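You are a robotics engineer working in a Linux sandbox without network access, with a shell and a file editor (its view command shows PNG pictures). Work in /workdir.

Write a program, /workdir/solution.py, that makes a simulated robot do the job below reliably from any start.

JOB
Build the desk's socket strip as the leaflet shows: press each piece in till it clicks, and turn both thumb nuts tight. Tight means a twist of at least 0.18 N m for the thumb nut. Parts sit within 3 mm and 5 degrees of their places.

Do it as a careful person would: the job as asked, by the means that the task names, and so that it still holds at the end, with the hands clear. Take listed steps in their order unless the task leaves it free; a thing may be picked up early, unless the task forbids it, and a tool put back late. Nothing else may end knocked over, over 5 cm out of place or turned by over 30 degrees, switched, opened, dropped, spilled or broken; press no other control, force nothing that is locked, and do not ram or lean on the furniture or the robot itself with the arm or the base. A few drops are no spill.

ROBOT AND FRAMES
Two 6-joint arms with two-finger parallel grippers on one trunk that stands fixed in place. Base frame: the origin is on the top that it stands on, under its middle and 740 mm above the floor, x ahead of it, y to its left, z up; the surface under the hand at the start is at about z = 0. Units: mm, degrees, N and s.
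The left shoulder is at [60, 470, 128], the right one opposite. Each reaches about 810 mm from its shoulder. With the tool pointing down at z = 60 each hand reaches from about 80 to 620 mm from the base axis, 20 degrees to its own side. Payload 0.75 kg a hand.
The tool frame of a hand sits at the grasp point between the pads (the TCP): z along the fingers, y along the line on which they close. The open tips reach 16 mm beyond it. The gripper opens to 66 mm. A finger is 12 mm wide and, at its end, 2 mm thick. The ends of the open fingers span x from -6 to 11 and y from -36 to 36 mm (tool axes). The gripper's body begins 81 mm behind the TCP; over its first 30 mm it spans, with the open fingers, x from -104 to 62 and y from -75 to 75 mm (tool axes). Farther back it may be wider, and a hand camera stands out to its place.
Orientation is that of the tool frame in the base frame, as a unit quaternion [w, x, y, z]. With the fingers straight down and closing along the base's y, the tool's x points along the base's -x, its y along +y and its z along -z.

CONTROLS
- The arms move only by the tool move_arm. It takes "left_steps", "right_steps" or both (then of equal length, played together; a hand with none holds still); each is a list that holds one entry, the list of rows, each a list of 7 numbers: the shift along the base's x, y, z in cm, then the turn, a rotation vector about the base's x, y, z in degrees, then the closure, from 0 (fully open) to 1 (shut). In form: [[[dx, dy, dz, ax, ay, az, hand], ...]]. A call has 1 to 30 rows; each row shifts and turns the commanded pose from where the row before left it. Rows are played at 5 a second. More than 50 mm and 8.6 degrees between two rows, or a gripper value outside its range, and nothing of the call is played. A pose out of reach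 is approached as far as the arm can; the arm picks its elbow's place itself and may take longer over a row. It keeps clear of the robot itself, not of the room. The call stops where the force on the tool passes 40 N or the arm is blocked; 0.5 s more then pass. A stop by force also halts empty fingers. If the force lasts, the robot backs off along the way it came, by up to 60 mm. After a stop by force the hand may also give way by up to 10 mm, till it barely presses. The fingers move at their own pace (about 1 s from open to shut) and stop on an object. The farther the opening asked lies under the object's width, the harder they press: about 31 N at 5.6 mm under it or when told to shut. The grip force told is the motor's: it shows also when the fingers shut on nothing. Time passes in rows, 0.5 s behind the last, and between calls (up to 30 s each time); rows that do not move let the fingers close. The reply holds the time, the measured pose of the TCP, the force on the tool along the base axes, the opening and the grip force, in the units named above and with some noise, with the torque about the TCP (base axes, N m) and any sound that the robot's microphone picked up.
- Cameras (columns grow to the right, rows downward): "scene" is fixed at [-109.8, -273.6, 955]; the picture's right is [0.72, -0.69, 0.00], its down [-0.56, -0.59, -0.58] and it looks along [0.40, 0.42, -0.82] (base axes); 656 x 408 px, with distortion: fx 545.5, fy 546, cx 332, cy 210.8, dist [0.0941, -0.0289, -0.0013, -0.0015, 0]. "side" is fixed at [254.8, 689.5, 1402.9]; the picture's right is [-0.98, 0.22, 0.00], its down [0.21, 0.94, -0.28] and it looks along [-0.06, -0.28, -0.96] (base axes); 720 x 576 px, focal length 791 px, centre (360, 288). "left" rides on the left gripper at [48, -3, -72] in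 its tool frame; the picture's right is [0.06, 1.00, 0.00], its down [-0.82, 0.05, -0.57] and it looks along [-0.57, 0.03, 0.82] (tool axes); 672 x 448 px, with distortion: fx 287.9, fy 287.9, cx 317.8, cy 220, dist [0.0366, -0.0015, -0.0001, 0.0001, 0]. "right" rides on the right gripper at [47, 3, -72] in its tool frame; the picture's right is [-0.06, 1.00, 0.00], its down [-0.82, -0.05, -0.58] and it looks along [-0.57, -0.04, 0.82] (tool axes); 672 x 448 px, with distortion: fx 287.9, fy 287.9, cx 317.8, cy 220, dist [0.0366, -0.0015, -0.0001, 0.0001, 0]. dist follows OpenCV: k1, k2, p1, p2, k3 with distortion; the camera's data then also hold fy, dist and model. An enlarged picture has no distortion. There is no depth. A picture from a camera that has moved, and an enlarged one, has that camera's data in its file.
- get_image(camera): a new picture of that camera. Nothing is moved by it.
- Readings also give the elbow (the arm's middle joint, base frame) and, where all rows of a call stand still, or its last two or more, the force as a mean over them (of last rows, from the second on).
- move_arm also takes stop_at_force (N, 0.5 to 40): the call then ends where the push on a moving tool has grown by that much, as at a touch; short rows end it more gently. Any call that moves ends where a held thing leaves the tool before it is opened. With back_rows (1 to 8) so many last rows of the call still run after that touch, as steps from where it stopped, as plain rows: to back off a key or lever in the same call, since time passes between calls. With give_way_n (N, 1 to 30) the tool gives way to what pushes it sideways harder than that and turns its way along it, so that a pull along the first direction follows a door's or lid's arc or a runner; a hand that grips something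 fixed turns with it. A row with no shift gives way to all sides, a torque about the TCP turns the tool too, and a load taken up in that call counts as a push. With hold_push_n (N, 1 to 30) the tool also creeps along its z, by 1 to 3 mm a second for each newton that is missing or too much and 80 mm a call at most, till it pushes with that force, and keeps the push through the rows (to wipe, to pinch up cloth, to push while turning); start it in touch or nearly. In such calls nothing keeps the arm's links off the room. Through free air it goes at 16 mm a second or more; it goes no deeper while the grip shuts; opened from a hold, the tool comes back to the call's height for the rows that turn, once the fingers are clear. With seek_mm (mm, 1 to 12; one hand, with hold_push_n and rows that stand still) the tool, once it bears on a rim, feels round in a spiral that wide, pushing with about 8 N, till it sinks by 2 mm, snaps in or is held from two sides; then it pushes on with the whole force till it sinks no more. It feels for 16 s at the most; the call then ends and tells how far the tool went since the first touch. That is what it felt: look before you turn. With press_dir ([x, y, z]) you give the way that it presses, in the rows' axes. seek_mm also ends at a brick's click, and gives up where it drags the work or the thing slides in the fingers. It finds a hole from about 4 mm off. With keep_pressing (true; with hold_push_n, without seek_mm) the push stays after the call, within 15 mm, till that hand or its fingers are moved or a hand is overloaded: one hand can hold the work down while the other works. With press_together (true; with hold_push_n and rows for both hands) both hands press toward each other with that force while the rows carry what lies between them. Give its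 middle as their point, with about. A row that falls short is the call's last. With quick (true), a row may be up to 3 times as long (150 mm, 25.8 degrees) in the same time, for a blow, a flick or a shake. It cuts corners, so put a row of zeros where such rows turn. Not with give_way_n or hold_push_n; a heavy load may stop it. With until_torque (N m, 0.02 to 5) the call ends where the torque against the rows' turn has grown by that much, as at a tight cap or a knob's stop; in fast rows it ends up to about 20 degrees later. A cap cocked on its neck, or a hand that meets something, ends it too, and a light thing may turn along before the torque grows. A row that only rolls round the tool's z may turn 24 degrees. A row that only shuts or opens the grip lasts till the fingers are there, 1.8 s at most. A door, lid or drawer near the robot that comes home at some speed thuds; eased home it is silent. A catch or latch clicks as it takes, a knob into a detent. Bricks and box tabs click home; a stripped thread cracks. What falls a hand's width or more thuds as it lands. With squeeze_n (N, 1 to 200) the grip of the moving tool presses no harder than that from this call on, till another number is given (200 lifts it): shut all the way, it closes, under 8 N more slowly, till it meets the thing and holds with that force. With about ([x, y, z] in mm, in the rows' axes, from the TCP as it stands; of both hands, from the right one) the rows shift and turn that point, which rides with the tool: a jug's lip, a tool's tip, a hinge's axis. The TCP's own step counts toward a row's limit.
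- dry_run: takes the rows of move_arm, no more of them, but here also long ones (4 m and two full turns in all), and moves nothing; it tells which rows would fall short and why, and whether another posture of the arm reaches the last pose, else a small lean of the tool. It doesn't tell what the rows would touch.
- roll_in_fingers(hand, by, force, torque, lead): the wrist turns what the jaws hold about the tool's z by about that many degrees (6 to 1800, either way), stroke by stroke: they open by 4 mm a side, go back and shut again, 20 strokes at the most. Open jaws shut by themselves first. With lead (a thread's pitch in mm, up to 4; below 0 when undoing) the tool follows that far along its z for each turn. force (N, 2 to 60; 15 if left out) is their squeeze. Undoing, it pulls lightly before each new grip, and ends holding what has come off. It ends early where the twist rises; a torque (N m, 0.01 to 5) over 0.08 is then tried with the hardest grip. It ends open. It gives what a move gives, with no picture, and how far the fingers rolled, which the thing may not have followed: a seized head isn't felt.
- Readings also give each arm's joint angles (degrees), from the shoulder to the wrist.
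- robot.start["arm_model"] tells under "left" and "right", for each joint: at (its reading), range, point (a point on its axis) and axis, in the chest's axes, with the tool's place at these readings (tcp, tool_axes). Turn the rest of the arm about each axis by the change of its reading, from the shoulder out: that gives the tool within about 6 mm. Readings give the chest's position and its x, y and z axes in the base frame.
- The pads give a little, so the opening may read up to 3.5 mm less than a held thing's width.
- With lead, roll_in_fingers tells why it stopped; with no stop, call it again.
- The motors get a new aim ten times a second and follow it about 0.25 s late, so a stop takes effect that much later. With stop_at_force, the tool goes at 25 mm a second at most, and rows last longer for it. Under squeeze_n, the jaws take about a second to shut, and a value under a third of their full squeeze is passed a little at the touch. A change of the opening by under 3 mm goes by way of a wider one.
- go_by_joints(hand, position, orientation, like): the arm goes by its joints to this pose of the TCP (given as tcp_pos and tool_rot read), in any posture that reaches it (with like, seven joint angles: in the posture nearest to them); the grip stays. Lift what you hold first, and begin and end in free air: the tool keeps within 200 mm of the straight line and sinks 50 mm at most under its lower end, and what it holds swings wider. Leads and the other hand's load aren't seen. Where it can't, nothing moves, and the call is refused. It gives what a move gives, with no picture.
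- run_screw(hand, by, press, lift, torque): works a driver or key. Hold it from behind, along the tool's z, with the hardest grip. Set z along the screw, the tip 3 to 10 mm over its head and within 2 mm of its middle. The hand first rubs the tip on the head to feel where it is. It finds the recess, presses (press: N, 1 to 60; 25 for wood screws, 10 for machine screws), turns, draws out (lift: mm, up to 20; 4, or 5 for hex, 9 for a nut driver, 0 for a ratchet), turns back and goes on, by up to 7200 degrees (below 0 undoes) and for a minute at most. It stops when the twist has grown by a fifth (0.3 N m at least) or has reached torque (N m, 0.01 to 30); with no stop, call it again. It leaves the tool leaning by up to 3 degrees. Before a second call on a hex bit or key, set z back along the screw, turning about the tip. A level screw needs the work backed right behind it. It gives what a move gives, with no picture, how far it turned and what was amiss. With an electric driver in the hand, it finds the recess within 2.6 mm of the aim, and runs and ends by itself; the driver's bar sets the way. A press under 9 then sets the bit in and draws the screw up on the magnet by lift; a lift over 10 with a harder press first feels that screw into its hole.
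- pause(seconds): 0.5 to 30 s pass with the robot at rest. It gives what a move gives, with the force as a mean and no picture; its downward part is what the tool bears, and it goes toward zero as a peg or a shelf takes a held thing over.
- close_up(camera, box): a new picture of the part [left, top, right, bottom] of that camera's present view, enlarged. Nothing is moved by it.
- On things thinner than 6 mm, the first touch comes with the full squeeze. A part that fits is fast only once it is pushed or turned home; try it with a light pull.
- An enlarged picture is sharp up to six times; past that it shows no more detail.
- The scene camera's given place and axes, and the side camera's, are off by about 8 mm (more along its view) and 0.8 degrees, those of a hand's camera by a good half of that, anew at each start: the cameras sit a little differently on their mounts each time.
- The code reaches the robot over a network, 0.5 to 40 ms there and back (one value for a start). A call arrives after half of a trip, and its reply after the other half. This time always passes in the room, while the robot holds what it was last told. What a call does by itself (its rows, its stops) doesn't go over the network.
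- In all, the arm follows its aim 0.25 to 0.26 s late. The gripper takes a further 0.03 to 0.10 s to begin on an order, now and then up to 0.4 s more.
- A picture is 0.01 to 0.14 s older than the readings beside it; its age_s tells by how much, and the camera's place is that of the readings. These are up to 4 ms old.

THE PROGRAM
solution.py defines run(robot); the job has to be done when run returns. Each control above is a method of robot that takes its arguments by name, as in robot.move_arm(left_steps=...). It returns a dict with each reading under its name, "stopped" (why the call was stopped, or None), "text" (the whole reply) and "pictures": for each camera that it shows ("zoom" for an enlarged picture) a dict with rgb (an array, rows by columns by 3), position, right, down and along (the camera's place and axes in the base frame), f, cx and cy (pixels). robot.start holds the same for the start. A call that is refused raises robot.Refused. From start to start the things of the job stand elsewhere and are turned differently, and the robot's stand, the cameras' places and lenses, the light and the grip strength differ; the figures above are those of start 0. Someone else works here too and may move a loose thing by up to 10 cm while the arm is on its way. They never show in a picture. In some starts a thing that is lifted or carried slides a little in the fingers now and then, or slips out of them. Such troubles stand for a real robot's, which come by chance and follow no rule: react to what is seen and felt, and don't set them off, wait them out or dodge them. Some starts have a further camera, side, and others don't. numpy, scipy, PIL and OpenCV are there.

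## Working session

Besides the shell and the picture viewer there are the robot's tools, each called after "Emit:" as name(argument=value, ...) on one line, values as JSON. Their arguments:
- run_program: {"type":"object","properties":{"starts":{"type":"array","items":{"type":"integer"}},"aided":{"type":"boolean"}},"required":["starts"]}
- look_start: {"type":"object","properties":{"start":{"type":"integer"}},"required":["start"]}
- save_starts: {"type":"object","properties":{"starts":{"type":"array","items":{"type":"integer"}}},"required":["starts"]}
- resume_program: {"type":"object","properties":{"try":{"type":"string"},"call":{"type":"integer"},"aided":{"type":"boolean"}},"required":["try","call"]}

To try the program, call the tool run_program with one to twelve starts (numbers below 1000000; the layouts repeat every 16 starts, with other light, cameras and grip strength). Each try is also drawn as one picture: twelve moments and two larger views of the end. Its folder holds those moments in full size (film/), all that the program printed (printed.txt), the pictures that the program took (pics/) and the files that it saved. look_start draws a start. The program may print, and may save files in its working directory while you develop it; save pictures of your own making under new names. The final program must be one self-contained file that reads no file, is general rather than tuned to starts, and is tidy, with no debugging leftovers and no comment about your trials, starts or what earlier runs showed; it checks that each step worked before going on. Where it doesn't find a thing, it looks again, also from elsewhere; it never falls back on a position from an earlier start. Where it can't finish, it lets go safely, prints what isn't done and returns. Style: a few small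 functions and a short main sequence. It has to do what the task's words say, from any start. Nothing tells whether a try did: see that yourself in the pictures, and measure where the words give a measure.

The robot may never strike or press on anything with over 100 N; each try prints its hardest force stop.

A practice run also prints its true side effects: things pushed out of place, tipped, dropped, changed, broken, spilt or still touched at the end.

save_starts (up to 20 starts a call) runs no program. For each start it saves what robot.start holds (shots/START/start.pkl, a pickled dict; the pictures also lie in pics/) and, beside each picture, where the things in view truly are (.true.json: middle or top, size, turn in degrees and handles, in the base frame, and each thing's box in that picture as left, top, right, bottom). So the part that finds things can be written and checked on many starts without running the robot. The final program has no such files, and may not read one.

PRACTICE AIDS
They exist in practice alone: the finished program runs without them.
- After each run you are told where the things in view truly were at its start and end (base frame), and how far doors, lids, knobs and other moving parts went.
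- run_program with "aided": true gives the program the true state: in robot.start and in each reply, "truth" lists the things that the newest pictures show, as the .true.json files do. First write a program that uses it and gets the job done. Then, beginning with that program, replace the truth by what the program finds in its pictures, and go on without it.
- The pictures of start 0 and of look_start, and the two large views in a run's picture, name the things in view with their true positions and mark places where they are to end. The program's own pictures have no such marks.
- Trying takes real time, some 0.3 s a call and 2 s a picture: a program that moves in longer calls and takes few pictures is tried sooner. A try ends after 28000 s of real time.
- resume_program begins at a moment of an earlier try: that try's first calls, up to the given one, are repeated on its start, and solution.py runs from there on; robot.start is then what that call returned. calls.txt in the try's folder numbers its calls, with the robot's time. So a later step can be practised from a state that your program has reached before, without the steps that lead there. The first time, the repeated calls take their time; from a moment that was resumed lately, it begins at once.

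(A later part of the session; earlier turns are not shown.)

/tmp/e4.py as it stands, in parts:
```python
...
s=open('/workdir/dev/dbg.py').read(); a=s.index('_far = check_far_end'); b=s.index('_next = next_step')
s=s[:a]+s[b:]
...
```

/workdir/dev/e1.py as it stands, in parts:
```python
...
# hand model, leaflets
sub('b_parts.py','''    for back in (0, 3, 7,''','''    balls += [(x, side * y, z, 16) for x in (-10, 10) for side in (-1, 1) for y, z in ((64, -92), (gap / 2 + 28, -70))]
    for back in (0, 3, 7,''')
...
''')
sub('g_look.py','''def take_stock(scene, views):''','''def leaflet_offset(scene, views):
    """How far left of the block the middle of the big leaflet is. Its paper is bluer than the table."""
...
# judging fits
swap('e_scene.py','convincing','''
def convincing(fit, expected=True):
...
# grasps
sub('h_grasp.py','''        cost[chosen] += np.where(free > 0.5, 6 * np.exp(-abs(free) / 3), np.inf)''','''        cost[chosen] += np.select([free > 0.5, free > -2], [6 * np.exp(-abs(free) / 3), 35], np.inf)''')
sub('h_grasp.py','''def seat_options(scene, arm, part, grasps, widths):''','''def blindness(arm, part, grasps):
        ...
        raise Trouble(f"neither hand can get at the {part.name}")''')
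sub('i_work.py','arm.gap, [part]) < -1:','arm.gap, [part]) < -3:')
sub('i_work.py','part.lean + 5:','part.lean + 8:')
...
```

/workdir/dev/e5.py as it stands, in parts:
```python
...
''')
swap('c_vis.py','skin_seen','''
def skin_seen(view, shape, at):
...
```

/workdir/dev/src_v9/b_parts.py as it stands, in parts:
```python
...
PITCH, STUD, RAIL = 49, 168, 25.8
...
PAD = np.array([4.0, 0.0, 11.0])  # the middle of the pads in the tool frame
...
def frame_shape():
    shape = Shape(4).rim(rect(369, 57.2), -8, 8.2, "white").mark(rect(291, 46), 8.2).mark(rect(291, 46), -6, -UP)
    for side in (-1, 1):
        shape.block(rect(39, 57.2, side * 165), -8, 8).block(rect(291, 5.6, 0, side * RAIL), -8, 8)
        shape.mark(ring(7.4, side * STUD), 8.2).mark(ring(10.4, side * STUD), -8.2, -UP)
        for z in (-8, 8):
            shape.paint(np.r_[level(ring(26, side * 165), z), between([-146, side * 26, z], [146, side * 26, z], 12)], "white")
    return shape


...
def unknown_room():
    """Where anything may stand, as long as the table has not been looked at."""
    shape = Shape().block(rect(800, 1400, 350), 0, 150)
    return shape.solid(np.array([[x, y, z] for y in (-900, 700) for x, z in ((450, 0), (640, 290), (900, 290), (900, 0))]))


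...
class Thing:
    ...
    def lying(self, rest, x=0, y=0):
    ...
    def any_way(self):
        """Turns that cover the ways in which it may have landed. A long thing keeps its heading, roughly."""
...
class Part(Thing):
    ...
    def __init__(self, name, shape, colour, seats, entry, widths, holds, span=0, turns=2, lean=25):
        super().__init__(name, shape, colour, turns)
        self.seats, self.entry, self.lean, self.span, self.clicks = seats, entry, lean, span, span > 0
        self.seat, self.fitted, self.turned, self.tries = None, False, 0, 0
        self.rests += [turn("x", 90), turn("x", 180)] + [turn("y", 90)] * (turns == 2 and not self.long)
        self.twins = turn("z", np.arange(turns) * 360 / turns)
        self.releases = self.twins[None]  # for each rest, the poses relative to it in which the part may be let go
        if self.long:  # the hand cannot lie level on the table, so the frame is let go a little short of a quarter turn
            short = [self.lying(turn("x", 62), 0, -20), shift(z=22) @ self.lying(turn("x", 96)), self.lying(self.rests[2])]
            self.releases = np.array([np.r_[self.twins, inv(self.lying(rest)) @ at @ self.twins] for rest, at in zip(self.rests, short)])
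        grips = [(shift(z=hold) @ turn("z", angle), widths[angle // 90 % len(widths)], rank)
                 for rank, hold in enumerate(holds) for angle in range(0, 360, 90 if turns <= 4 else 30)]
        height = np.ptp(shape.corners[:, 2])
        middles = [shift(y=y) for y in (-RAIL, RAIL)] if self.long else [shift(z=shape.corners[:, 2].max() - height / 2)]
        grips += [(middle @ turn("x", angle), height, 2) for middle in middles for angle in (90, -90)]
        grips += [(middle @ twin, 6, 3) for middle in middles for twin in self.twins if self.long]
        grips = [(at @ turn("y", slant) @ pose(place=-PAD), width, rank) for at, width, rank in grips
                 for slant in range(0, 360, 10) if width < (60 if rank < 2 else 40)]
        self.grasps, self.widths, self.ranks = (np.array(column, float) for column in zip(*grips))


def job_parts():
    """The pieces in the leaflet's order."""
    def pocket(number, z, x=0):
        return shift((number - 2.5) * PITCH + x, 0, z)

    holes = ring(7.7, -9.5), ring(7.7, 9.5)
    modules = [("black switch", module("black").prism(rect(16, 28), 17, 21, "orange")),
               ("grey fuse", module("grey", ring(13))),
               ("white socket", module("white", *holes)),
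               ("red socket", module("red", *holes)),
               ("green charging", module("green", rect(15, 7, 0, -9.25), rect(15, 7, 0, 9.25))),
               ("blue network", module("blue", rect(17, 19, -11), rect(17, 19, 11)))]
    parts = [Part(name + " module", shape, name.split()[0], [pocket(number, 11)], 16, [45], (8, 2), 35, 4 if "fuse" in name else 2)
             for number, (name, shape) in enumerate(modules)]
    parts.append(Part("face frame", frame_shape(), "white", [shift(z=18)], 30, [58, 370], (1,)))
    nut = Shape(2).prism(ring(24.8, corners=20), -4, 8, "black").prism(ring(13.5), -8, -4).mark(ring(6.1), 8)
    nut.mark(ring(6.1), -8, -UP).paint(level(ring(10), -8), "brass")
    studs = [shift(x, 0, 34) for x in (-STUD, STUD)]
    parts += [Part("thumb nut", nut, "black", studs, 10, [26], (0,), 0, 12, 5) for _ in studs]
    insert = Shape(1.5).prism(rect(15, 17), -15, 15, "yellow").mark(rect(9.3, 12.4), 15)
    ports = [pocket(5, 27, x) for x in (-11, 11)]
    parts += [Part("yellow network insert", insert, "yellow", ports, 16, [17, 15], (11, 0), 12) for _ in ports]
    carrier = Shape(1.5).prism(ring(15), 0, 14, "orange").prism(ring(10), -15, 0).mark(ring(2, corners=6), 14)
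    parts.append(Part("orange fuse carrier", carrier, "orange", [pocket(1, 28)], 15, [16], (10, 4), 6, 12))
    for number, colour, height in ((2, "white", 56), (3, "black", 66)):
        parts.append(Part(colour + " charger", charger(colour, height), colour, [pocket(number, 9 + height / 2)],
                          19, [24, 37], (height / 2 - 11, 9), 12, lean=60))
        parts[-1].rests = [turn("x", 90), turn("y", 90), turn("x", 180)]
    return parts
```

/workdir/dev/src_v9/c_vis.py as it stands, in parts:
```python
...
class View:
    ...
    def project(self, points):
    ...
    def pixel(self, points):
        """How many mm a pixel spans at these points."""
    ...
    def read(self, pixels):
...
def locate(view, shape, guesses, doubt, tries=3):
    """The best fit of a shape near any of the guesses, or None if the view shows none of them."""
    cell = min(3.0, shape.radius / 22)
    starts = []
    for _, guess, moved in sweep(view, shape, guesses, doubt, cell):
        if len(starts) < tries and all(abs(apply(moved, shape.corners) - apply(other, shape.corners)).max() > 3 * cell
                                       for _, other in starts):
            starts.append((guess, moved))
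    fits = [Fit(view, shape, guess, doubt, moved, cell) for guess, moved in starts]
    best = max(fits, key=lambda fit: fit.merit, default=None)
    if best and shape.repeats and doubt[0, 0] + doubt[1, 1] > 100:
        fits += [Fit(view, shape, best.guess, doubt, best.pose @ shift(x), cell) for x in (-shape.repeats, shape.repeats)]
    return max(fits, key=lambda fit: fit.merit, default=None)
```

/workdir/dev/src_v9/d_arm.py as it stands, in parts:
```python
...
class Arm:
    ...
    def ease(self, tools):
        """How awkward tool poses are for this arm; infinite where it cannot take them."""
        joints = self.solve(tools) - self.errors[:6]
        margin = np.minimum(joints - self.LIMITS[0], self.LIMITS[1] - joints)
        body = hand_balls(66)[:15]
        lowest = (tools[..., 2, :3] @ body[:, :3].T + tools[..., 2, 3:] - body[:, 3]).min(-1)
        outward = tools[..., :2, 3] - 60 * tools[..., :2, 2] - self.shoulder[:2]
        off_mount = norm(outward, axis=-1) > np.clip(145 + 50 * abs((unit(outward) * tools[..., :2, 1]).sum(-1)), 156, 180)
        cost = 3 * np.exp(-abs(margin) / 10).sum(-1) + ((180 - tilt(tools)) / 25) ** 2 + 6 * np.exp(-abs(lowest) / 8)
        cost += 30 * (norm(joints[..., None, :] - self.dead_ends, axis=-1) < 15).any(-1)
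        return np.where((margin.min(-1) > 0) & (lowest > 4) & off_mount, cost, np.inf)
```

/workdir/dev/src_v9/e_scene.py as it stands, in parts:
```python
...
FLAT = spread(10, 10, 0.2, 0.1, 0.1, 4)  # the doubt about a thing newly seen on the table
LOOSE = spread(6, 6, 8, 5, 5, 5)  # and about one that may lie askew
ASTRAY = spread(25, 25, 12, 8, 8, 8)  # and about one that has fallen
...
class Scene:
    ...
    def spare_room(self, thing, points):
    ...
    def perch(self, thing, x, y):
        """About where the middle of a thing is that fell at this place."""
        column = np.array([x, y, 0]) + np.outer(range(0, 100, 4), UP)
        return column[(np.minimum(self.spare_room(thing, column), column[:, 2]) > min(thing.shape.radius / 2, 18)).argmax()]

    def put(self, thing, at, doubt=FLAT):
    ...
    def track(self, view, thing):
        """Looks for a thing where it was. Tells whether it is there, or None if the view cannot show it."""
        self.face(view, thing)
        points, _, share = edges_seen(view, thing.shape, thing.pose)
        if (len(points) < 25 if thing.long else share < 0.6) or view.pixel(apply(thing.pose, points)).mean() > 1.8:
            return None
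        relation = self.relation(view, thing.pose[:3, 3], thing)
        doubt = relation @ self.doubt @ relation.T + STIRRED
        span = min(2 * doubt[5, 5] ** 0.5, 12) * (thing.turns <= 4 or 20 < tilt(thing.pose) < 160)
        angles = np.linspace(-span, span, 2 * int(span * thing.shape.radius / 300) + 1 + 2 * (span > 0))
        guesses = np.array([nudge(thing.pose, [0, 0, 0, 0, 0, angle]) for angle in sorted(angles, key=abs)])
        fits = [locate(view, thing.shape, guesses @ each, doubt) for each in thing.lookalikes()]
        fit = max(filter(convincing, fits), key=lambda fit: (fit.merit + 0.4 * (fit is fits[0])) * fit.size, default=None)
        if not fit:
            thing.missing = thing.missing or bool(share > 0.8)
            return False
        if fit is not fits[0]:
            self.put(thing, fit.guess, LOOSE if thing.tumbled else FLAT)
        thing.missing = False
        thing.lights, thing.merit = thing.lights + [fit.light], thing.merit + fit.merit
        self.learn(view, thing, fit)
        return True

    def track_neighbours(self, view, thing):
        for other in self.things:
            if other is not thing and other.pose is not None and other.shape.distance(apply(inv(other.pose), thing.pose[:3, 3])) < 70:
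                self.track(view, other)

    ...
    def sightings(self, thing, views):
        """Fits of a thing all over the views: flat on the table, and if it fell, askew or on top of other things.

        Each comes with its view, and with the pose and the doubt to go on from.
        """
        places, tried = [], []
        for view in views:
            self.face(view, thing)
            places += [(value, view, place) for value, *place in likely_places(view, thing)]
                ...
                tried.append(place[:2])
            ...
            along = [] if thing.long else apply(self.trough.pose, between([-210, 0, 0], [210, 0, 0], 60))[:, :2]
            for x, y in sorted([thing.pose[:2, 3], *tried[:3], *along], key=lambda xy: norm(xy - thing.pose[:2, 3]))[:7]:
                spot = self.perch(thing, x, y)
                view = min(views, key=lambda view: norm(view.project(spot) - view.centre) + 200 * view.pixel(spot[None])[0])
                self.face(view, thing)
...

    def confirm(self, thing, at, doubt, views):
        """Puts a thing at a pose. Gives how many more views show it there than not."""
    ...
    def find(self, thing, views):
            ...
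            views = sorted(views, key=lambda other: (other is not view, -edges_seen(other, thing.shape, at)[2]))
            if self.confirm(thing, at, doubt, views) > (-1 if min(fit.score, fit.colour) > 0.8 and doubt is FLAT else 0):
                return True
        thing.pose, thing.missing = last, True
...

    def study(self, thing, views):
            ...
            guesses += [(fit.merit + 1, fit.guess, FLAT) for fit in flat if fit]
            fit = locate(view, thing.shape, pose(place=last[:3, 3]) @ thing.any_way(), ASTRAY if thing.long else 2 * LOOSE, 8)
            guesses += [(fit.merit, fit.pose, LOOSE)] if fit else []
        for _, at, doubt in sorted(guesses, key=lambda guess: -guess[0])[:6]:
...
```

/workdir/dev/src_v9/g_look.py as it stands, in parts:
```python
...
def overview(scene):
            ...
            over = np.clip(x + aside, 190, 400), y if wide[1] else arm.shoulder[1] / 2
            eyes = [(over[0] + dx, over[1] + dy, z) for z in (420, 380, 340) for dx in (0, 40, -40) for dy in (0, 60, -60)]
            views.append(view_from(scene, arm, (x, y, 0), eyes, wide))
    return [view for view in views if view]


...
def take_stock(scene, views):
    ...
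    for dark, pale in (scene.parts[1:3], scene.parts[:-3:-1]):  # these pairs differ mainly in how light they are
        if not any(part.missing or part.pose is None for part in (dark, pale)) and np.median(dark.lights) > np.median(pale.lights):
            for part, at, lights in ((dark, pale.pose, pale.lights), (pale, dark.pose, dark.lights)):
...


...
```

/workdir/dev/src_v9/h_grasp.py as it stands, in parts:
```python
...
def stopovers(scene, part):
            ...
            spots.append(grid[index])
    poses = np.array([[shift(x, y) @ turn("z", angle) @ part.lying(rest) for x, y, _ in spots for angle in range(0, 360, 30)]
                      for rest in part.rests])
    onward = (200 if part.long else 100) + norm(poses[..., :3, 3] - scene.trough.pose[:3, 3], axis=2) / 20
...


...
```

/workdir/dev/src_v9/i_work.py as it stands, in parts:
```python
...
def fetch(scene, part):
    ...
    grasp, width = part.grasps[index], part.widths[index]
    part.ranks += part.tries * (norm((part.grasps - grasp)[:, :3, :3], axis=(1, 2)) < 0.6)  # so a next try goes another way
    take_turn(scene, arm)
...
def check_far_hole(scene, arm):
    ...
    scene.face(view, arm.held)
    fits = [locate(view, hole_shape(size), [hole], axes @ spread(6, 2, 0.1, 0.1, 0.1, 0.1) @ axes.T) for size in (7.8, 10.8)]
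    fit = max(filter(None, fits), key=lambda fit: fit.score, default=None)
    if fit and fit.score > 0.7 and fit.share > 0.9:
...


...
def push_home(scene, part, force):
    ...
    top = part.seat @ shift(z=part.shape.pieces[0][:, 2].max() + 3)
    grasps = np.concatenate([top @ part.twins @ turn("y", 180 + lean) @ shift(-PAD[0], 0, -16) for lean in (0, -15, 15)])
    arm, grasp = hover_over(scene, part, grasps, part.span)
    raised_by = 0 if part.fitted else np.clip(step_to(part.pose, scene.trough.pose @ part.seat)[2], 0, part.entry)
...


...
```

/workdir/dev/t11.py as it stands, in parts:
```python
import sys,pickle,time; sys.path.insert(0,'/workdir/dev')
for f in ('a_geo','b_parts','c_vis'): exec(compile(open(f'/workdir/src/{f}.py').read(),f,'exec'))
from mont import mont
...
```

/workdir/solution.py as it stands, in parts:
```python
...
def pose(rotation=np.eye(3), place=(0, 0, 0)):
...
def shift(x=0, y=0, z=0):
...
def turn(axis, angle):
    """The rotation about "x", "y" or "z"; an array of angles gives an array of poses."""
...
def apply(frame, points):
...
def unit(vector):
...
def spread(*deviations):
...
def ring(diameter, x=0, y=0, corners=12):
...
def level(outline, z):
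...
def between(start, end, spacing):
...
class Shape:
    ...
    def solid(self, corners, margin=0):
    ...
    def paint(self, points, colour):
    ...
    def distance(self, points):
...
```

```bash
cd /workdir && dev/build.sh && cp solution.py /tmp/before.py && cat > /tmp/wrap.py <<'EOF'
import sys
def sub(f,a,b):
    p='/workdir/src/'+f; s=open(p).read(); assert s.count(a)==1,(f,a,s.count(a)); open(p,'w').write(s.replace(a,b))
sub('b_parts.py','''            shape.paint(np.r_[level(ring(26, side * 165), z), between([-146, side * 26, z], [146, side * 26, z], 12)], "white")''',
'''            shape.paint(np.r_[level(ring(26, side * 165), z),
                              between([-146, side * 26, z], [146, side * 26, z], 12)], "white")''')
sub('b_parts.py','''    return shape.solid(np.array([[x, y, z] for y in (-900, 700) for x, z in ((450, 0), (640, 290), (900, 290), (900, 0))]))''',
'''    return shape.solid(np.array([[x, y, z] for y in (-900, 700)
                                 for x, z in ((450, 0), (640, 290), (900, 290), (900, 0))]))''')
sub('b_parts.py','''            short = [self.lying(turn("x", 62), 0, -20), shift(z=22) @ self.lying(turn("x", 96)), self.lying(self.rests[2])]''',
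'''            short = [self.lying(turn("x", 62), 0, -20), shift(z=22) @ self.lying(turn("x", 96)),
                     self.lying(self.rests[2])]''')
sub('b_parts.py','''inv(self.lying(rest)) @ at @ self.twins] for rest, at in zip(self.rests, short)])''',
'''inv(self.lying(rest)) @ at @ self.twins]
                                      for rest, at in zip(self.rests, short)])''')
sub('b_parts.py','''        middles = [shift(y=y) for y in (-RAIL, RAIL)] if self.long else [shift(z=shape.corners[:, 2].max() - height / 2)]''',
'''        middles = ([shift(y=y) for y in (-RAIL, RAIL)] if self.long
                   else [shift(z=shape.corners[:, 2].max() - height / 2)])''')
sub('b_parts.py','''16, [45], (8, 2), 35, 4 if "fuse" in name else 2)
             for number, (name, shape) in enumerate(modules)]''','''16, [45], (8, 2), 35,
                  4 if "fuse" in name else 2) for number, (name, shape) in enumerate(modules)]''')
sub('c_vis.py','''best.pose @ shift(x), cell) for x in (-shape.repeats, shape.repeats)]''','''best.pose @ shift(x), cell)
                 for x in (-shape.repeats, shape.repeats)]''')
sub('d_arm.py','''        off_mount = norm(outward, axis=-1) > np.clip(145 + 50 * abs((unit(outward) * tools[..., :2, 1]).sum(-1)), 156, 180)''',
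'''        off_mount = norm(outward, axis=-1) > np.clip(
            145 + 50 * abs((unit(outward) * tools[..., :2, 1]).sum(-1)), 156, 180)''')
sub('e_scene.py','''        return column[(np.minimum(self.spare_room(thing, column), column[:, 2]) > min(thing.shape.radius / 2, 18)).argmax()]''',
'''        return column[(np.minimum(self.spare_room(thing, column), column[:, 2])
                       > min(thing.shape.radius / 2, 18)).argmax()]''')
sub('e_scene.py','''        fit = max(filter(convincing, fits), key=lambda fit: (fit.merit + 0.4 * (fit is fits[0])) * fit.size, default=None)''',
'''        fit = max(filter(convincing, fits), key=lambda fit: (fit.merit + 0.4 * (fit is fits[0])) * fit.size,
                  default=None)''')
sub('e_scene.py','''            if other is not thing and other.pose is not None and other.shape.distance(apply(inv(other.pose), thing.pose[:3, 3])) < 70:''',
'''            if (other is not thing and other.pose is not None
                    and other.shape.distance(apply(inv(other.pose), thing.pose[:3, 3])) < 70):''')
sub('e_scene.py','''            for x, y in sorted([thing.pose[:2, 3], *tried[:3], *along], key=lambda xy: norm(xy - thing.pose[:2, 3]))[:7]:''',
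'''            for x, y in sorted([thing.pose[:2, 3], *tried[:3], *along],
                               key=lambda xy: norm(xy - thing.pose[:2, 3]))[:7]:''')
sub('e_scene.py','''                view = min(views, key=lambda view: norm(view.project(spot) - view.centre) + 200 * view.pixel(spot[None])[0])''',
'''                view = min(views, key=lambda view: (norm(view.project(spot) - view.centre)
                                                    + 200 * view.pixel(spot[None])[0]))''')
sub('e_scene.py','''            if self.confirm(thing, at, doubt, views) > (-1 if min(fit.score, fit.colour) > 0.8 and doubt is FLAT else 0):
''','''            plain = min(fit.score, fit.colour) > 0.8 and doubt is FLAT
            if self.confirm(thing, at, doubt, views) > (-1 if plain else 0):
''')
sub('e_scene.py','''            fit = locate(view, thing.shape, pose(place=last[:3, 3]) @ thing.any_way(), ASTRAY if thing.long else 2 * LOOSE, 8)''',
'''            fit = locate(view, thing.shape, pose(place=last[:3, 3]) @ thing.any_way(),
                         ASTRAY if thing.long else 2 * LOOSE, 8)''')
sub('g_look.py','''            eyes = [(over[0] + dx, over[1] + dy, z) for z in (420, 380, 340) for dx in (0, 40, -40) for dy in (0, 60, -60)]''',
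'''            eyes = [(over[0] + dx, over[1] + dy, z)
                    for z in (420, 380, 340) for dx in (0, 40, -40) for dy in (0, 60, -60)]''')
sub('g_look.py','''        if not any(part.missing or part.pose is None for part in (dark, pale)) and np.median(dark.lights) > np.median(pale.lights):''',
'''        if (not any(part.missing or part.pose is None for part in (dark, pale))
                and np.median(dark.lights) > np.median(pale.lights)):''')
sub('h_grasp.py','''    poses = np.array([[shift(x, y) @ turn("z", angle) @ part.lying(rest) for x, y, _ in spots for angle in range(0, 360, 30)]
                      for rest in part.rests])''','''    poses = np.array([[shift(x, y) @ turn("z", angle) @ part.lying(rest)
                       for x, y, _ in spots for angle in range(0, 360, 30)] for rest in part.rests])''')
sub('i_work.py','''    part.ranks += part.tries * (norm((part.grasps - grasp)[:, :3, :3], axis=(1, 2)) < 0.6)  # so a next try goes another way''',
'''    # Grasps like this one lose favour, so that another is chosen if it fails.
    part.ranks += part.tries * (norm((part.grasps - grasp)[:, :3, :3], axis=(1, 2)) < 0.6)''')
sub('i_work.py','''axes @ spread(6, 2, 0.1, 0.1, 0.1, 0.1) @ axes.T) for size in (7.8, 10.8)]''','''axes @ spread(6, 2, 0.1, 0.1, 0.1, 0.1) @ axes.T)
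            for size in (7.8, 10.8)]''')
sub('i_work.py','''@ shift(-PAD[0], 0, -16) for lean in (0, -15, 15)])''','''@ shift(-PAD[0], 0, -16)
                             for lean in (0, -15, 15)])''')
EOF
python3 /tmp/wrap.py && dev/build.sh && awk 'length>120' solution.py | wc -l && python3 - <<'EOF'
import ast,difflib
a=ast.unparse(ast.parse(open('/tmp/before.py').read())).splitlines(); b=ast.unparse(ast.parse(open('/workdir/solution.py').read())).splitlines()
print('\n'.join(difflib.unified_diff(a,b,n=0,lineterm='')))
EOF
grep -n "open(\|pickle\|log(" solution.py
```

```text
1741 solution.py
1760 solution.py
0
--- 
+++ 
@@ -949 +949,2 @@
-            if self.confirm(thing, at, doubt, views) > (-1 if min(fit.score, fit.colour) > 0.8 and doubt is FLAT else 0):
+            plain = min(fit.score, fit.colour) > 0.8 and doubt is FLAT
+            if self.confirm(thing, at, doubt, views) > (-1 if plain else 0):
403:        logs = np.log(cv2.GaussianBlur(picture["rgb"].astype(np.float32), (0, 0), 0.7) + 8)
```

Emit:
run_program(starts=[160,161,162,163,164,165,166,167,168,169,170,171])

```text
start 160: the program ran to its end; ended at 1253 s after 820 calls; force stops 0; side effects: none; picture: runs/041_start160/film.png
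truly, at the start (base frame, mm): socket trough middle [287.0, 245.0, 26.0], turned -91.0 degrees; face frame middle [378.0, 228.0, 8.0], turned -92.0 degrees; black switch module middle [179.0, 573.0, 19.0], turned 138.0 degrees; grey fuse module middle [408.0, 482.0, 17.0], turned -84.0 degrees; white socket module middle [498.0, 579.0, 17.0], turned -47.0 degrees; red socket module middle [230.0, 498.0, 17.0], turned 77.0 degrees; green charging module middle [61.0, 325.0, 17.0], turned -61.0 degrees; blue network module middle [343.0, 587.0, 17.0], turned -17.0 degrees; thumb nut middle [533.0, -42.0, 8.0], turned -21.0 degrees; yellow network insert middle [200.0, 18.0, 15.0], turned -21.0 degrees; thumb nut middle [448.0, 22.0, 8.0], turned -4.0 degrees; yellow network insert middle [221.0, 88.0, 15.0], turned -22.0 degrees; white charger middle [440.0, -150.0, 12.0], turned 120.0 degrees; black charger middle [250.0, -134.0, 12.0], turned -126.0 degrees; orange fuse carrier middle [383.0, 13.0, 15.0], turned 100.0 degrees; red spray head middle [251.0, -240.0, 37.0], turned -90.0 degrees
truly, at the end (base frame, mm): socket trough middle [275.0, 246.0, 26.0], turned -90.0 degrees; face frame middle [275.0, 247.0, 32.0], turned -90.0 degrees; black switch module middle [275.0, 369.0, 27.0], turned -89.0 degrees; grey fuse module middle [275.0, 320.0, 25.0], turned -180.0 degrees; white socket module middle [275.0, 271.0, 25.0], turned -90.0 degrees; red socket module middle [275.0, 222.0, 25.0], turned 90.0 degrees; green charging module middle [275.0, 173.0, 25.0], turned -90.0 degrees; blue network module middle [275.0, 124.0, 25.0], turned -90.0 degrees; thumb nut middle [275.0, 78.0, 48.0], turned -47.0 degrees; yellow network insert middle [275.0, 113.0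, 41.0], turned -90.0 degrees; thumb nut middle [275.0, 414.0, 48.0], turned -101.0 degrees; yellow network insert middle [275.0, 135.0, 41.0], turned 90.0 degrees; white charger middle [275.0, 271.0, 52.0], turned -90.0 degrees; black charger middle [275.0, 222.0, 57.0], turned 90.0 degrees; orange fuse carrier middle [275.0, 320.0, 41.0], turned -7.0 degrees; red label bottle middle [330.0, -328.0, 67.0], turned -90.0 degrees
Trouble: the black switch module is not where it was.
The socket strip is built.

start 161: the program ran to its end; ended at 1277 s after 836 calls; force stops 0; side effects: none; picture: runs/041_start161/film.png
truly, at the start (base frame, mm): socket trough middle [310.0, 85.0, 26.0], turned -92.0 degrees; face frame middle [438.0, 175.0, 8.0], turned -87.0 degrees; black switch module middle [74.0, 229.0, 19.0], turned -60.0 degrees; grey fuse module middle [584.0, 387.0, 17.0], turned 56.0 degrees; white socket module middle [236.0, 387.0, 17.0], turned 133.0 degrees; red socket module middle [428.0, 453.0, 17.0], turned -35.0 degrees; green charging module middle [167.0, 136.0, 17.0], turned 143.0 degrees; blue network module middle [313.0, 379.0, 17.0], turned -81.0 degrees; thumb nut middle [506.0, -232.0, 8.0], turned 94.0 degrees; yellow network insert middle [184.0, -123.0, 15.0], turned 7.0 degrees; thumb nut middle [455.0, -76.0, 8.0], turned 158.0 degrees; yellow network insert middle [103.0, -191.0, 15.0], turned -100.0 degrees; white charger middle [442.0, -249.0, 12.0], turned -161.0 degrees; black charger middle [220.0, -5.0, 12.0], turned 174.0 degrees; orange fuse carrier middle [92.0, 84.0, 15.0], turned -119.0 degrees; red spray head middle [251.0, -340.0, 37.0], turned -90.0 degrees
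truly, at the end (base frame, mm): socket trough middle [297.0, 81.0, 26.0], turned -93.0 degrees; face frame middle [297.0, 80.0, 32.0], turned -93.0 degrees; black switch module middle [303.0, 203.0, 27.0], turned -93.0 degrees; grey fuse module middle [301.0, 154.0, 25.0], turned 87.0 degrees; white socket module middle [298.0, 105.0, 25.0], turned -93.0 degrees; red socket module middle [295.0, 56.0, 25.0], turned -94.0 degrees; green charging module middle [293.0, 7.0, 26.0], turned 87.0 degrees; blue network module middle [290.0, -42.0, 25.0], turned 87.0 degrees; thumb nut middle [288.0, -87.0, 48.0], turned 129.0 degrees; yellow network insert middle [289.0, -53.0, 41.0], turned 87.0 degrees; thumb nut middle [306.0, 248.0, 48.0], turned 64.0 degrees; yellow network insert middle [290.0, -31.0, 41.0], turned -93.0 degrees; white charger middle [298.0, 105.0, 52.0], turned 87.0 degrees; black charger middle [295.0, 56.0, 57.0], turned 86.0 degrees; orange fuse carrier middle [301.0, 154.0, 41.0], turned -151.0 degrees; red label bottle middle [330.0, -428.0, 67.0], turned -90.0 degrees
Trouble: the thumb nut is not where it was.
The socket strip is built.

start 162: the program ran to its end; ended at 1470 s after 940 calls; force stops 0; side effects: none; picture: runs/041_start162/film.png
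truly, at the start (base frame, mm): socket trough middle [306.0, 240.0, 26.0], turned -83.0 degrees; face frame middle [407.0, 264.0, 8.0], turned -91.0 degrees; black switch module middle [489.0, 390.0, 19.0], turned 95.0 degrees; grey fuse module middle [179.0, 241.0, 17.0], turned 163.0 degrees; white socket module middle [241.0, 546.0, 17.0], turned -12.0 degrees; red socket module middle [190.0, 383.0, 17.0], turned -76.0 degrees; green charging module middle [482.0, 298.0, 17.0], turned -14.0 degrees; blue network module middle [479.0, 560.0, 17.0], turned 153.0 degrees; thumb nut middle [485.0, 147.0, 8.0], turned 55.0 degrees; yellow network insert middle [156.0, 17.0, 15.0], turned 57.0 degrees; thumb nut middle [500.0, -118.0, 8.0], turned -29.0 degrees; yellow network insert middle [90.0, -12.0, 15.0], turned -105.0 degrees; white charger middle [160.0, 106.0, 12.0], turned -155.0 degrees; black charger middle [531.0, 10.0, 12.0], turned -10.0 degrees; orange fuse carrier middle [228.0, 8.0, 15.0], turned 69.0 degrees; red spray head middle [251.0, -190.0, 37.0], turned -90.0 degrees
truly, at the end (base frame, mm): socket trough middle [303.0, 241.0, 26.0], turned -82.0 degrees; face frame middle [303.0, 242.0, 32.0], turned -82.0 degrees; black switch module middle [287.0, 363.0, 27.0], turned 97.0 degrees; grey fuse module middle [293.0, 314.0, 25.0], turned 8.0 degrees; white socket module middle [300.0, 266.0, 25.0], turned -82.0 degrees; red socket module middle [306.0, 217.0, 25.0], turned -82.0 degrees; green charging module middle [313.0, 169.0, 26.0], turned -83.0 degrees; blue network module middle [319.0, 120.0, 25.0], turned 98.0 degrees; thumb nut middle [281.0, 408.0, 48.0], turned 96.0 degrees; yellow network insert middle [318.0, 131.0, 41.0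], turned 97.0 degrees; thumb nut middle [325.0, 75.0, 48.0], turned 117.0 degrees; yellow network insert middle [321.0, 109.0, 41.0], turned -82.0 degrees; white charger middle [300.0, 266.0, 52.0], turned -82.0 degrees; black charger middle [306.0, 217.0, 57.0], turned -82.0 degrees; orange fuse carrier middle [293.0, 314.0, 41.0], turned -165.0 degrees; spray caddy middle [299.0, -500.0, 21.0], turned -90.0 degrees
Trouble: the left arm was stopped: stopped in row 5 (left hand): the held thing left the tool; the commanded pose is now the measured one.
Trouble: the left arm was stopped: stopped in row 5 (left hand): the held thing left the tool; the commanded pose is now the measured one.
Trouble: the thumb nut did not go in.
Trouble: the white charger did not go in.
The socket strip is built.

start 163: the program ran to its end; ended at 1170 s after 793 calls; force stops 0; side effects: none; picture: runs/041_start163/film.png
truly, at the start (base frame, mm): socket trough middle [222.0, 153.0, 26.0], turned -96.0 degrees; face frame middle [334.0, 169.0, 8.0], turned -87.0 degrees; black switch module middle [426.0, 373.0, 19.0], turned 171.0 degrees; grey fuse module middle [186.0, 393.0, 17.0], turned -93.0 degrees; white socket module middle [535.0, 451.0, 17.0], turned -144.0 degrees; red socket module middle [395.0, 449.0, 17.0], turned 77.0 degrees; green charging module middle [81.0, 303.0, 17.0], turned -79.0 degrees; blue network module middle [293.0, 451.0, 17.0], turned -130.0 degrees; thumb nut middle [106.0, 49.0, 8.0], turned 141.0 degrees; yellow network insert middle [93.0, -65.0, 15.0], turned 22.0 degrees; thumb nut middle [342.0, -164.0, 8.0], turned 84.0 degrees; yellow network insert middle [291.0, -220.0, 15.0], turned 144.0 degrees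; white charger middle [132.0, -187.0, 12.0], turned -18.0 degrees; black charger middle [437.0, -159.0, 12.0], turned 49.0 degrees; orange fuse carrier middle [428.0, 189.0, 15.0], turned 16.0 degrees; blue label bottle middle [370.0, -378.0, 67.0], turned -90.0 degrees
truly, at the end (base frame, mm): socket trough middle [217.0, 152.0, 26.0], turned -95.0 degrees; face frame middle [217.0, 153.0, 32.0], turned -95.0 degrees; black switch module middle [228.0, 274.0, 27.0], turned 85.0 degrees; grey fuse module middle [224.0, 225.0, 25.0], turned 175.0 degrees; white socket module middle [220.0, 176.0, 25.0], turned 85.0 degrees; red socket module middle [215.0, 127.0, 25.0], turned -95.0 degrees; green charging module middle [211.0, 79.0, 25.0], turned -95.0 degrees; blue network module middle [207.0, 30.0, 25.0], turned 85.0 degrees; thumb nut middle [232.0, 319.0, 48.0], turned 42.0 degrees; yellow network insert middle [206.0, 19.0, 41.0], turned 85.0 degrees; thumb nut middle [203.0, -16.0, 48.0], turned 143.0 degrees; yellow network insert middle [208.0, 41.0, 41.0], turned -95.0 degrees; white charger middle [220.0, 177.0, 52.0], turned 85.0 degrees; black charger middle [215.0, 127.0, 58.0], turned 85.0 degrees; orange fuse carrier middle [224.0, 225.0, 41.0], turned 11.0 degrees; red label bottle middle [280.0, -378.0, 67.0], turned -90.0 degrees
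Trouble: the thumb nut did not go in.
The socket strip is built.

start 164: the program ran to its end; ended at 1455 s after 926 calls; force stops 0; side effects: none; picture: runs/041_start164/film.png
truly, at the start (base frame, mm): socket trough middle [230.0, 170.0, 26.0], turned -90.0 degrees; face frame middle [355.0, 170.0, 8.0], turned -90.0 degrees; black switch module middle [276.0, 452.0, 19.0], turned -57.0 degrees; grey fuse module middle [440.0, 427.0, 17.0], turned 73.0 degrees; white socket module middle [418.0, 507.0, 17.0], turned 155.0 degrees; red socket module middle [434.0, 179.0, 17.0], turned 45.0 degrees; green charging module middle [153.0, 345.0, 17.0], turned -112.0 degrees; blue network module middle [355.0, 428.0, 17.0], turned -121.0 degrees; thumb nut middle [294.0, 60.0, 8.0], turned 11.0 degrees; yellow network insert middle [233.0, -46.0, 15.0], turned -35.0 degrees; thumb nut middle [362.0, -146.0, 8.0], turned 41.0 degrees; yellow network insert middle [147.0, 155.0, 15.0], turned -121.0 degrees; white charger middle [437.0, 3.0, 12.0], turned -34.0 degrees; black charger middle [93.0, -50.0, 12.0], turned -12.0 degrees; orange fuse carrier middle [476.0, -164.0, 15.0], turned 43.0 degrees; blue label bottle middle [370.0, -378.0, 67.0], turned -90.0 degrees
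truly, at the end (base frame, mm): socket trough middle [225.0, 172.0, 26.0], turned -90.0 degrees; face frame middle [225.0, 171.0, 32.0], turned -90.0 degrees; black switch module middle [225.0, 295.0, 27.0], turned -90.0 degrees; grey fuse module middle [225.0, 246.0, 25.0], turned -90.0 degrees; white socket module middle [225.0, 197.0, 25.0], turned -89.0 degrees; red socket module middle [225.0, 148.0, 25.0], turned 90.0 degrees; green charging module middle [225.0, 99.0, 25.0], turned -90.0 degrees; blue network module middle [225.0, 50.0, 25.0], turned 91.0 degrees; thumb nut middle [226.0, 4.0, 48.0], turned 130.0 degrees; yellow network insert middle [225.0, 61.0, 41.0], turned 91.0 degrees; thumb nut middle [225.0, 340.0, 48.0], turned -171.0 degrees; yellow network insert middle [226.0, 39.0, 41.0], turned -89.0 degrees; white charger middle [225.0, 196.0, 52.0], turned 91.0 degrees; black charger middle [225.0, 147.0, 57.0], turned 90.0 degrees; orange fuse carrier middle [225.0, 246.0, 41.0], turned 144.0 degrees; red label bottle middle [280.0, -378.0, 67.0], turned -90.0 degrees
Trouble: the white socket module does not sit in the fingers as it should.
Trouble: the green charging module does not sit in the fingers as it should.
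The socket strip is built.

start 165: the program ran to its end; ended at 1518 s after 892 calls; force stops 0; side effects: none; picture: runs/041_start165/film.png
truly, at the start (base frame, mm): socket trough middle [209.0, 21.0, 26.0], turned 95.0 degrees; face frame middle [390.0, 79.0, 8.0], turned -87.0 degrees; black switch module middle [213.0, 366.0, 19.0], turned 68.0 degrees; grey fuse module middle [135.0, 308.0, 17.0], turned -113.0 degrees; white socket module middle [402.0, 330.0, 17.0], turned -33.0 degrees; red socket module middle [300.0, 303.0, 17.0], turned 176.0 degrees; green charging module middle [470.0, 6.0, 17.0], turned -2.0 degrees; blue network module middle [484.0, 376.0, 17.0], turned 132.0 degrees; thumb nut middle [173.0, -204.0, 8.0], turned 108.0 degrees; yellow network insert middle [249.0, -244.0, 15.0], turned 136.0 degrees; thumb nut middle [301.0, -197.0, 8.0], turned -11.0 degrees; yellow network insert middle [467.0, -60.0, 15.0], turned 164.0 degrees; white charger middle [302.0, 60.0, 12.0], turned 128.0 degrees; black charger middle [631.0, -188.0, 12.0], turned -35.0 degrees; orange fuse carrier middle [493.0, 183.0, 15.0], turned 32.0 degrees; blue spray head middle [341.0, -340.0, 37.0], turned -90.0 degrees
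truly, at the end (base frame, mm): socket trough middle [205.0, 22.0, 26.0], turned 95.0 degrees; face frame middle [206.0, 22.0, 32.0], turned -85.0 degrees; black switch module middle [217.0, -100.0, 27.0], turned -85.0 degrees; grey fuse module middle [212.0, -51.0, 25.0], turned 5.0 degrees; white socket module middle [208.0, -2.0, 25.0], turned -85.0 degrees; red socket module middle [203.0, 46.0, 25.0], turned 95.0 degrees; green charging module middle [199.0, 95.0, 25.0], turned -85.0 degrees; blue network module middle [194.0, 144.0, 25.0], turned 96.0 degrees; thumb nut middle [190.0, 189.0, 48.0], turned 46.0 degrees; yellow network insert middle [195.0, 133.0, 41.0], turned -85.0 degrees; thumb nut middle [221.0, -145.0, 48.0], turned 35.0 degrees; yellow network insert middle [193.0, 155.0, 41.0], turned -85.0 degrees; white charger middle [208.0, -3.0, 53.0], turned -85.0 degrees; black charger middle [203.0, 46.0, 57.0], turned 95.0 degrees; orange fuse carrier middle [212.0, -51.0, 41.0], turned -166.0 degrees; red label bottle middle [330.0, -428.0, 67.0], turned -90.0 degrees
Trouble: the thumb nut did not go in.
Trouble: the right arm was stopped: stopped in row 24 (right hand): the held thing left the tool; the commanded pose is now the measured one.
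Trouble: the left arm was stopped: stopped in row 8 (left hand): the held thing left the tool; the commanded pose is now the measured one.
The socket strip is built.

start 166: the program ran to its end; ended at 1187 s after 802 calls; force stops 0; side effects: none; picture: runs/041_start166/film.png
truly, at the start (base frame, mm): socket trough middle [305.0, 130.0, 26.0], turned -92.0 degrees; face frame middle [426.0, 106.0, 8.0], turned 84.0 degrees; black switch module middle [293.0, 388.0, 19.0], turned -113.0 degrees; grey fuse module middle [539.0, 416.0, 17.0], turned -159.0 degrees; white socket module middle [407.0, 388.0, 17.0], turned 110.0 degrees; red socket module middle [213.0, 98.0, 17.0], turned 53.0 degrees; green charging module middle [139.0, 301.0, 17.0], turned -103.0 degrees; blue network module middle [163.0, 180.0, 17.0], turned 116.0 degrees; thumb nut middle [360.0, -196.0, 8.0], turned -132.0 degrees; yellow network insert middle [476.0, -222.0, 15.0], turned 22.0 degrees; thumb nut middle [431.0, -198.0, 8.0], turned -169.0 degrees; yellow network insert middle [485.0, -293.0, 15.0], turned 100.0 degrees; white charger middle [58.0, -84.0, 12.0], turned -177.0 degrees; black charger middle [249.0, -195.0, 12.0], turned 157.0 degrees; orange fuse carrier middle [189.0, -124.0, 15.0], turned 175.0 degrees; leaflet middle [630.0, 103.0, 133.0], turned -91.0 degrees
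truly, at the end (base frame, mm): socket trough middle [301.0, 128.0, 26.0], turned -93.0 degrees; face frame middle [300.0, 128.0, 32.0], turned 87.0 degrees; black switch module middle [308.0, 250.0, 27.0], turned -93.0 degrees; grey fuse module middle [305.0, 201.0, 25.0], turned -3.0 degrees; white socket module middle [302.0, 152.0, 25.0], turned 86.0 degrees; red socket module middle [299.0, 103.0, 25.0], turned 87.0 degrees; green charging module middle [297.0, 54.0, 25.0], turned 87.0 degrees; blue network module middle [294.0, 5.0, 25.0], turned 87.0 degrees; thumb nut middle [291.0, -40.0, 48.0], turned -175.0 degrees; yellow network insert middle [293.0, -6.0, 41.0], turned 87.0 degrees; thumb nut middle [310.0, 295.0, 48.0], turned -64.0 degrees; yellow network insert middle [295.0, 16.0, 41.0], turned -94.0 degrees; white charger middle [302.0, 153.0, 52.0], turned 86.0 degrees; black charger middle [299.0, 103.0, 57.0], turned 87.0 degrees; orange fuse carrier middle [305.0, 201.0, 41.0], turned -58.0 degrees; red label bottle middle [330.0, -428.0, 67.0], turned -90.0 degrees
The socket strip is built.

start 167: the program ran to its end; ended at 1164 s after 773 calls; force stops 0; side effects: none; picture: runs/041_start167/film.png
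truly, at the start (base frame, mm): socket trough middle [316.0, 233.0, 26.0], turned -88.0 degrees; face frame middle [454.0, 231.0, 8.0], turned -83.0 degrees; black switch module middle [511.0, 557.0, 19.0], turned -27.0 degrees; grey fuse module middle [212.0, 528.0, 17.0], turned -134.0 degrees; white socket module middle [421.0, 483.0, 17.0], turned -146.0 degrees; red socket module middle [524.0, 472.0, 17.0], turned -155.0 degrees; green charging module middle [212.0, 217.0, 17.0], turned 169.0 degrees; blue network module middle [340.0, 554.0, 17.0], turned -95.0 degrees; thumb nut middle [92.0, 119.0, 8.0], turned 102.0 degrees; yellow network insert middle [331.0, -141.0, 15.0], turned -52.0 degrees; thumb nut middle [202.0, 146.0, 8.0], turned 167.0 degrees; yellow network insert middle [459.0, 19.0, 15.0], turned -91.0 degrees; white charger middle [112.0, -85.0, 12.0], turned -140.0 degrees; black charger middle [505.0, -124.0, 12.0], turned -162.0 degrees; orange fuse carrier middle [206.0, -34.0, 15.0], turned 114.0 degrees; red spray head middle [251.0, -240.0, 37.0], turned -90.0 degrees
truly, at the end (base frame, mm): socket trough middle [315.0, 230.0, 26.0], turned -89.0 degrees; face frame middle [315.0, 230.0, 32.0], turned -89.0 degrees; black switch module middle [313.0, 352.0, 27.0], turned -89.0 degrees; grey fuse module middle [314.0, 303.0, 25.0], turned 91.0 degrees; white socket module middle [314.0, 254.0, 25.0], turned 91.0 degrees; red socket module middle [315.0, 205.0, 25.0], turned 90.0 degrees; green charging module middle [316.0, 157.0, 25.0], turned 90.0 degrees; blue network module middle [317.0, 107.0, 25.0], turned 90.0 degrees; thumb nut middle [312.0, 398.0, 48.0], turned -132.0 degrees; yellow network insert middle [317.0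, 96.0, 41.0], turned 90.0 degrees; thumb nut middle [317.0, 62.0, 48.0], turned 52.0 degrees; yellow network insert middle [317.0, 118.0, 41.0], turned -90.0 degrees; white charger middle [314.0, 254.0, 52.0], turned -89.0 degrees; black charger middle [315.0, 205.0, 57.0], turned 90.0 degrees; orange fuse carrier middle [314.0, 303.0, 41.0], turned -126.0 degrees; spray caddy middle [299.0, -550.0, 21.0], turned -90.0 degrees
Trouble: the fingers did not get down around the yellow network insert.
The socket strip is built.

start 168: the program ran to its end; ended at 1472 s after 914 calls; force stops 0; side effects: none; picture: runs/041_start168/film.png
truly, at the start (base frame, mm): socket trough middle [296.0, 101.0, 26.0], turned -90.0 degrees; face frame middle [384.0, 129.0, 8.0], turned -86.0 degrees; black switch module middle [480.0, 314.0, 19.0], turned -158.0 degrees; grey fuse module middle [99.0, 310.0, 17.0], turned 100.0 degrees; white socket module middle [613.0, 409.0, 17.0], turned -28.0 degrees; red socket module middle [217.0, 499.0, 17.0], turned -164.0 degrees; green charging module middle [419.0, 403.0, 17.0], turned 163.0 degrees; blue network module middle [294.0, 414.0, 17.0], turned 139.0 degrees; thumb nut middle [505.0, -164.0, 8.0], turned -151.0 degrees; yellow network insert middle [465.0, 166.0, 15.0], turned 162.0 degrees; thumb nut middle [114.0, 30.0, 8.0], turned -126.0 degrees; yellow network insert middle [173.0, -60.0, 15.0], turned 173.0 degrees; white charger middle [359.0, -205.0, 12.0], turned -136.0 degrees; black charger middle [118.0, -243.0, 12.0], turned -160.0 degrees; orange fuse carrier middle [418.0, -156.0, 23.0], turned -32.0 degrees; leaflet middle [629.0, 120.0, 133.0], turned -90.0 degrees
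truly, at the end (base frame, mm): socket trough middle [296.0, 102.0, 26.0], turned -89.0 degrees; face frame middle [295.0, 103.0, 32.0], turned -89.0 degrees; black switch module middle [294.0, 224.0, 27.0], turned -89.0 degrees; grey fuse module middle [295.0, 175.0, 25.0], turned 91.0 degrees; white socket module middle [295.0, 127.0, 25.0], turned -89.0 degrees; red socket module middle [296.0, 77.0, 25.0], turned 91.0 degrees; green charging module middle [296.0, 28.0, 25.0], turned 91.0 degrees; blue network module middle [297.0, -21.0, 25.0], turned 91.0 degrees; thumb nut middle [297.0, -66.0, 48.0], turned 148.0 degrees; yellow network insert middle [297.0, -10.0, 41.0], turned -89.0 degrees; thumb nut middle [294.0, 270.0, 48.0], turned -99.0 degrees; yellow network insert middle [297.0, -32.0, 41.0], turned 91.0 degrees; white charger middle [295.0, 127.0, 52.0], turned 91.0 degrees; black charger middle [296.0, 77.0, 58.0], turned 91.0 degrees; orange fuse carrier middle [295.0, 175.0, 41.0], turned 84.0 degrees; red label bottle middle [330.0, -428.0, 67.0], turned -90.0 degrees
Trouble: the thumb nut is not where it was.
Trouble: the trough is not where it was.
Trouble: the trough is not where it was.
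Trouble: the trough is not where it was.
Trouble: the trough is not where it was.
Trouble: the trough is not where it was.
Trouble: the trough is not where it was.
The socket strip is built.

start 169: the simulator could not run this start; take another

start 170: the program ran to its end; ended at 1346 s after 880 calls; force stops 0; side effects: none; picture: runs/041_start170/film.png
truly, at the start (base frame, mm): socket trough middle [177.0, 72.0, 26.0], turned 118.0 degrees; face frame middle [410.0, 127.0, 8.0], turned -111.0 degrees; black switch module middle [252.0, 311.0, 19.0], turned -43.0 degrees; grey fuse module middle [527.0, 373.0, 17.0], turned 105.0 degrees; white socket module middle [623.0, 430.0, 17.0], turned -124.0 degrees; red socket module middle [450.0, 361.0, 17.0], turned -86.0 degrees; green charging module middle [382.0, 391.0, 17.0], turned -13.0 degrees; blue network module middle [137.0, 330.0, 17.0], turned -123.0 degrees; thumb nut middle [140.0, -153.0, 8.0], turned 153.0 degrees; yellow network insert middle [507.0, -128.0, 15.0], turned -73.0 degrees; thumb nut middle [405.0, -217.0, 8.0], turned -166.0 degrees; yellow network insert middle [349.0, -180.0, 15.0], turned 167.0 degrees; white charger middle [323.0, -270.0, 12.0], turned 32.0 degrees; black charger middle [564.0, -248.0, 12.0], turned 111.0 degrees; orange fuse carrier middle [493.0, -85.0, 15.0], turned -96.0 degrees; blue spray head middle [341.0, -340.0, 37.0], turned -90.0 degrees
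truly, at the end (base frame, mm): socket trough middle [176.0, 77.0, 26.0], turned 118.0 degrees; face frame middle [177.0, 77.0, 32.0], turned 118.0 degrees; black switch module middle [234.0, -31.0, 27.0], turned -62.0 degrees; grey fuse module middle [211.0, 12.0, 25.0], turned 118.0 degrees; white socket module middle [188.0, 55.0, 25.0], turned 118.0 degrees; red socket module middle [165.0, 98.0, 25.0], turned -62.0 degrees; green charging module middle [142.0, 142.0, 25.0], turned -62.0 degrees; blue network module middle [119.0, 185.0, 25.0], turned -62.0 degrees; thumb nut middle [255.0, -72.0, 48.0], turned 164.0 degrees; yellow network insert middle [124.0, 175.0, 41.0], turned -62.0 degrees; thumb nut middle [97.0, 225.0, 48.0], turned 171.0 degrees; yellow network insert middle [114.0, 194.0, 41.0], turned 118.0 degrees; white charger middle [188.0, 55.0, 52.0], turned -62.0 degrees; black charger middle [165.0, 98.0, 57.0], turned -62.0 degrees; orange fuse carrier middle [211.0, 12.0, 41.0], turned -109.0 degrees; red label bottle middle [330.0, -428.0, 67.0], turned -90.0 degrees
Trouble: the right arm was stopped: stopped in row 10 (right hand): the held thing left the tool; the commanded pose is now the measured one.
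The socket strip is built.

start 171: the program ran to its end; ended at 1212 s after 786 calls; force stops 0; side effects: none; picture: runs/041_start171/film.png
truly, at the start (base frame, mm): socket trough middle [276.0, 184.0, 26.0], turned -89.0 degrees; face frame middle [405.0, 220.0, 8.0], turned -90.0 degrees; black switch module middle [469.0, 581.0, 19.0], turned 160.0 degrees; grey fuse module middle [460.0, 476.0, 17.0], turned -107.0 degrees; white socket module middle [318.0, 471.0, 17.0], turned -18.0 degrees; red socket module middle [205.0, 439.0, 17.0], turned -13.0 degrees; green charging module middle [487.0, 363.0, 17.0], turned -177.0 degrees; blue network module middle [232.0, 557.0, 17.0], turned -71.0 degrees; thumb nut middle [353.0, -130.0, 8.0], turned 140.0 degrees; yellow network insert middle [480.0, -80.0, 15.0], turned -174.0 degrees; thumb nut middle [341.0, 188.0, 8.0], turned -64.0 degrees; yellow network insert middle [164.0, 34.0, 15.0], turned -47.0 degrees; white charger middle [480.0, 181.0, 12.0], turned 163.0 degrees; black charger middle [159.0, 211.0, 12.0], turned 141.0 degrees; orange fuse carrier middle [295.0, -115.0, 15.0], turned 45.0 degrees; blue label bottle middle [420.0, -328.0, 67.0], turned -90.0 degrees
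truly, at the end (base frame, mm): socket trough middle [274.0, 183.0, 26.0], turned -89.0 degrees; face frame middle [274.0, 183.0, 32.0], turned -90.0 degrees; black switch module middle [272.0, 305.0, 27.0], turned 91.0 degrees; grey fuse module middle [273.0, 256.0, 25.0], turned -179.0 degrees; white socket module middle [273.0, 207.0, 25.0], turned -89.0 degrees; red socket module middle [274.0, 158.0, 25.0], turned -90.0 degrees; green charging module middle [274.0, 109.0, 25.0], turned 91.0 degrees; blue network module middle [275.0, 60.0, 25.0], turned 90.0 degrees; thumb nut middle [275.0, 15.0, 48.0], turned 41.0 degrees; yellow network insert middle [275.0, 49.0, 41.0], turned -90.0 degrees; thumb nut middle [272.0, 351.0, 48.0], turned 172.0 degrees; yellow network insert middle [275.0, 71.0, 42.0], turned 90.0 degrees; white charger middle [273.0, 207.0, 52.0], turned 91.0 degrees; black charger middle [274.0, 158.0, 57.0], turned 90.0 degrees; orange fuse carrier middle [273.0, 256.0, 41.0], turned 170.0 degrees; red label bottle middle [330.0, -328.0, 67.0], turned -90.0 degrees
Trouble: the yellow network insert is not where it was.
The socket strip is built.
```

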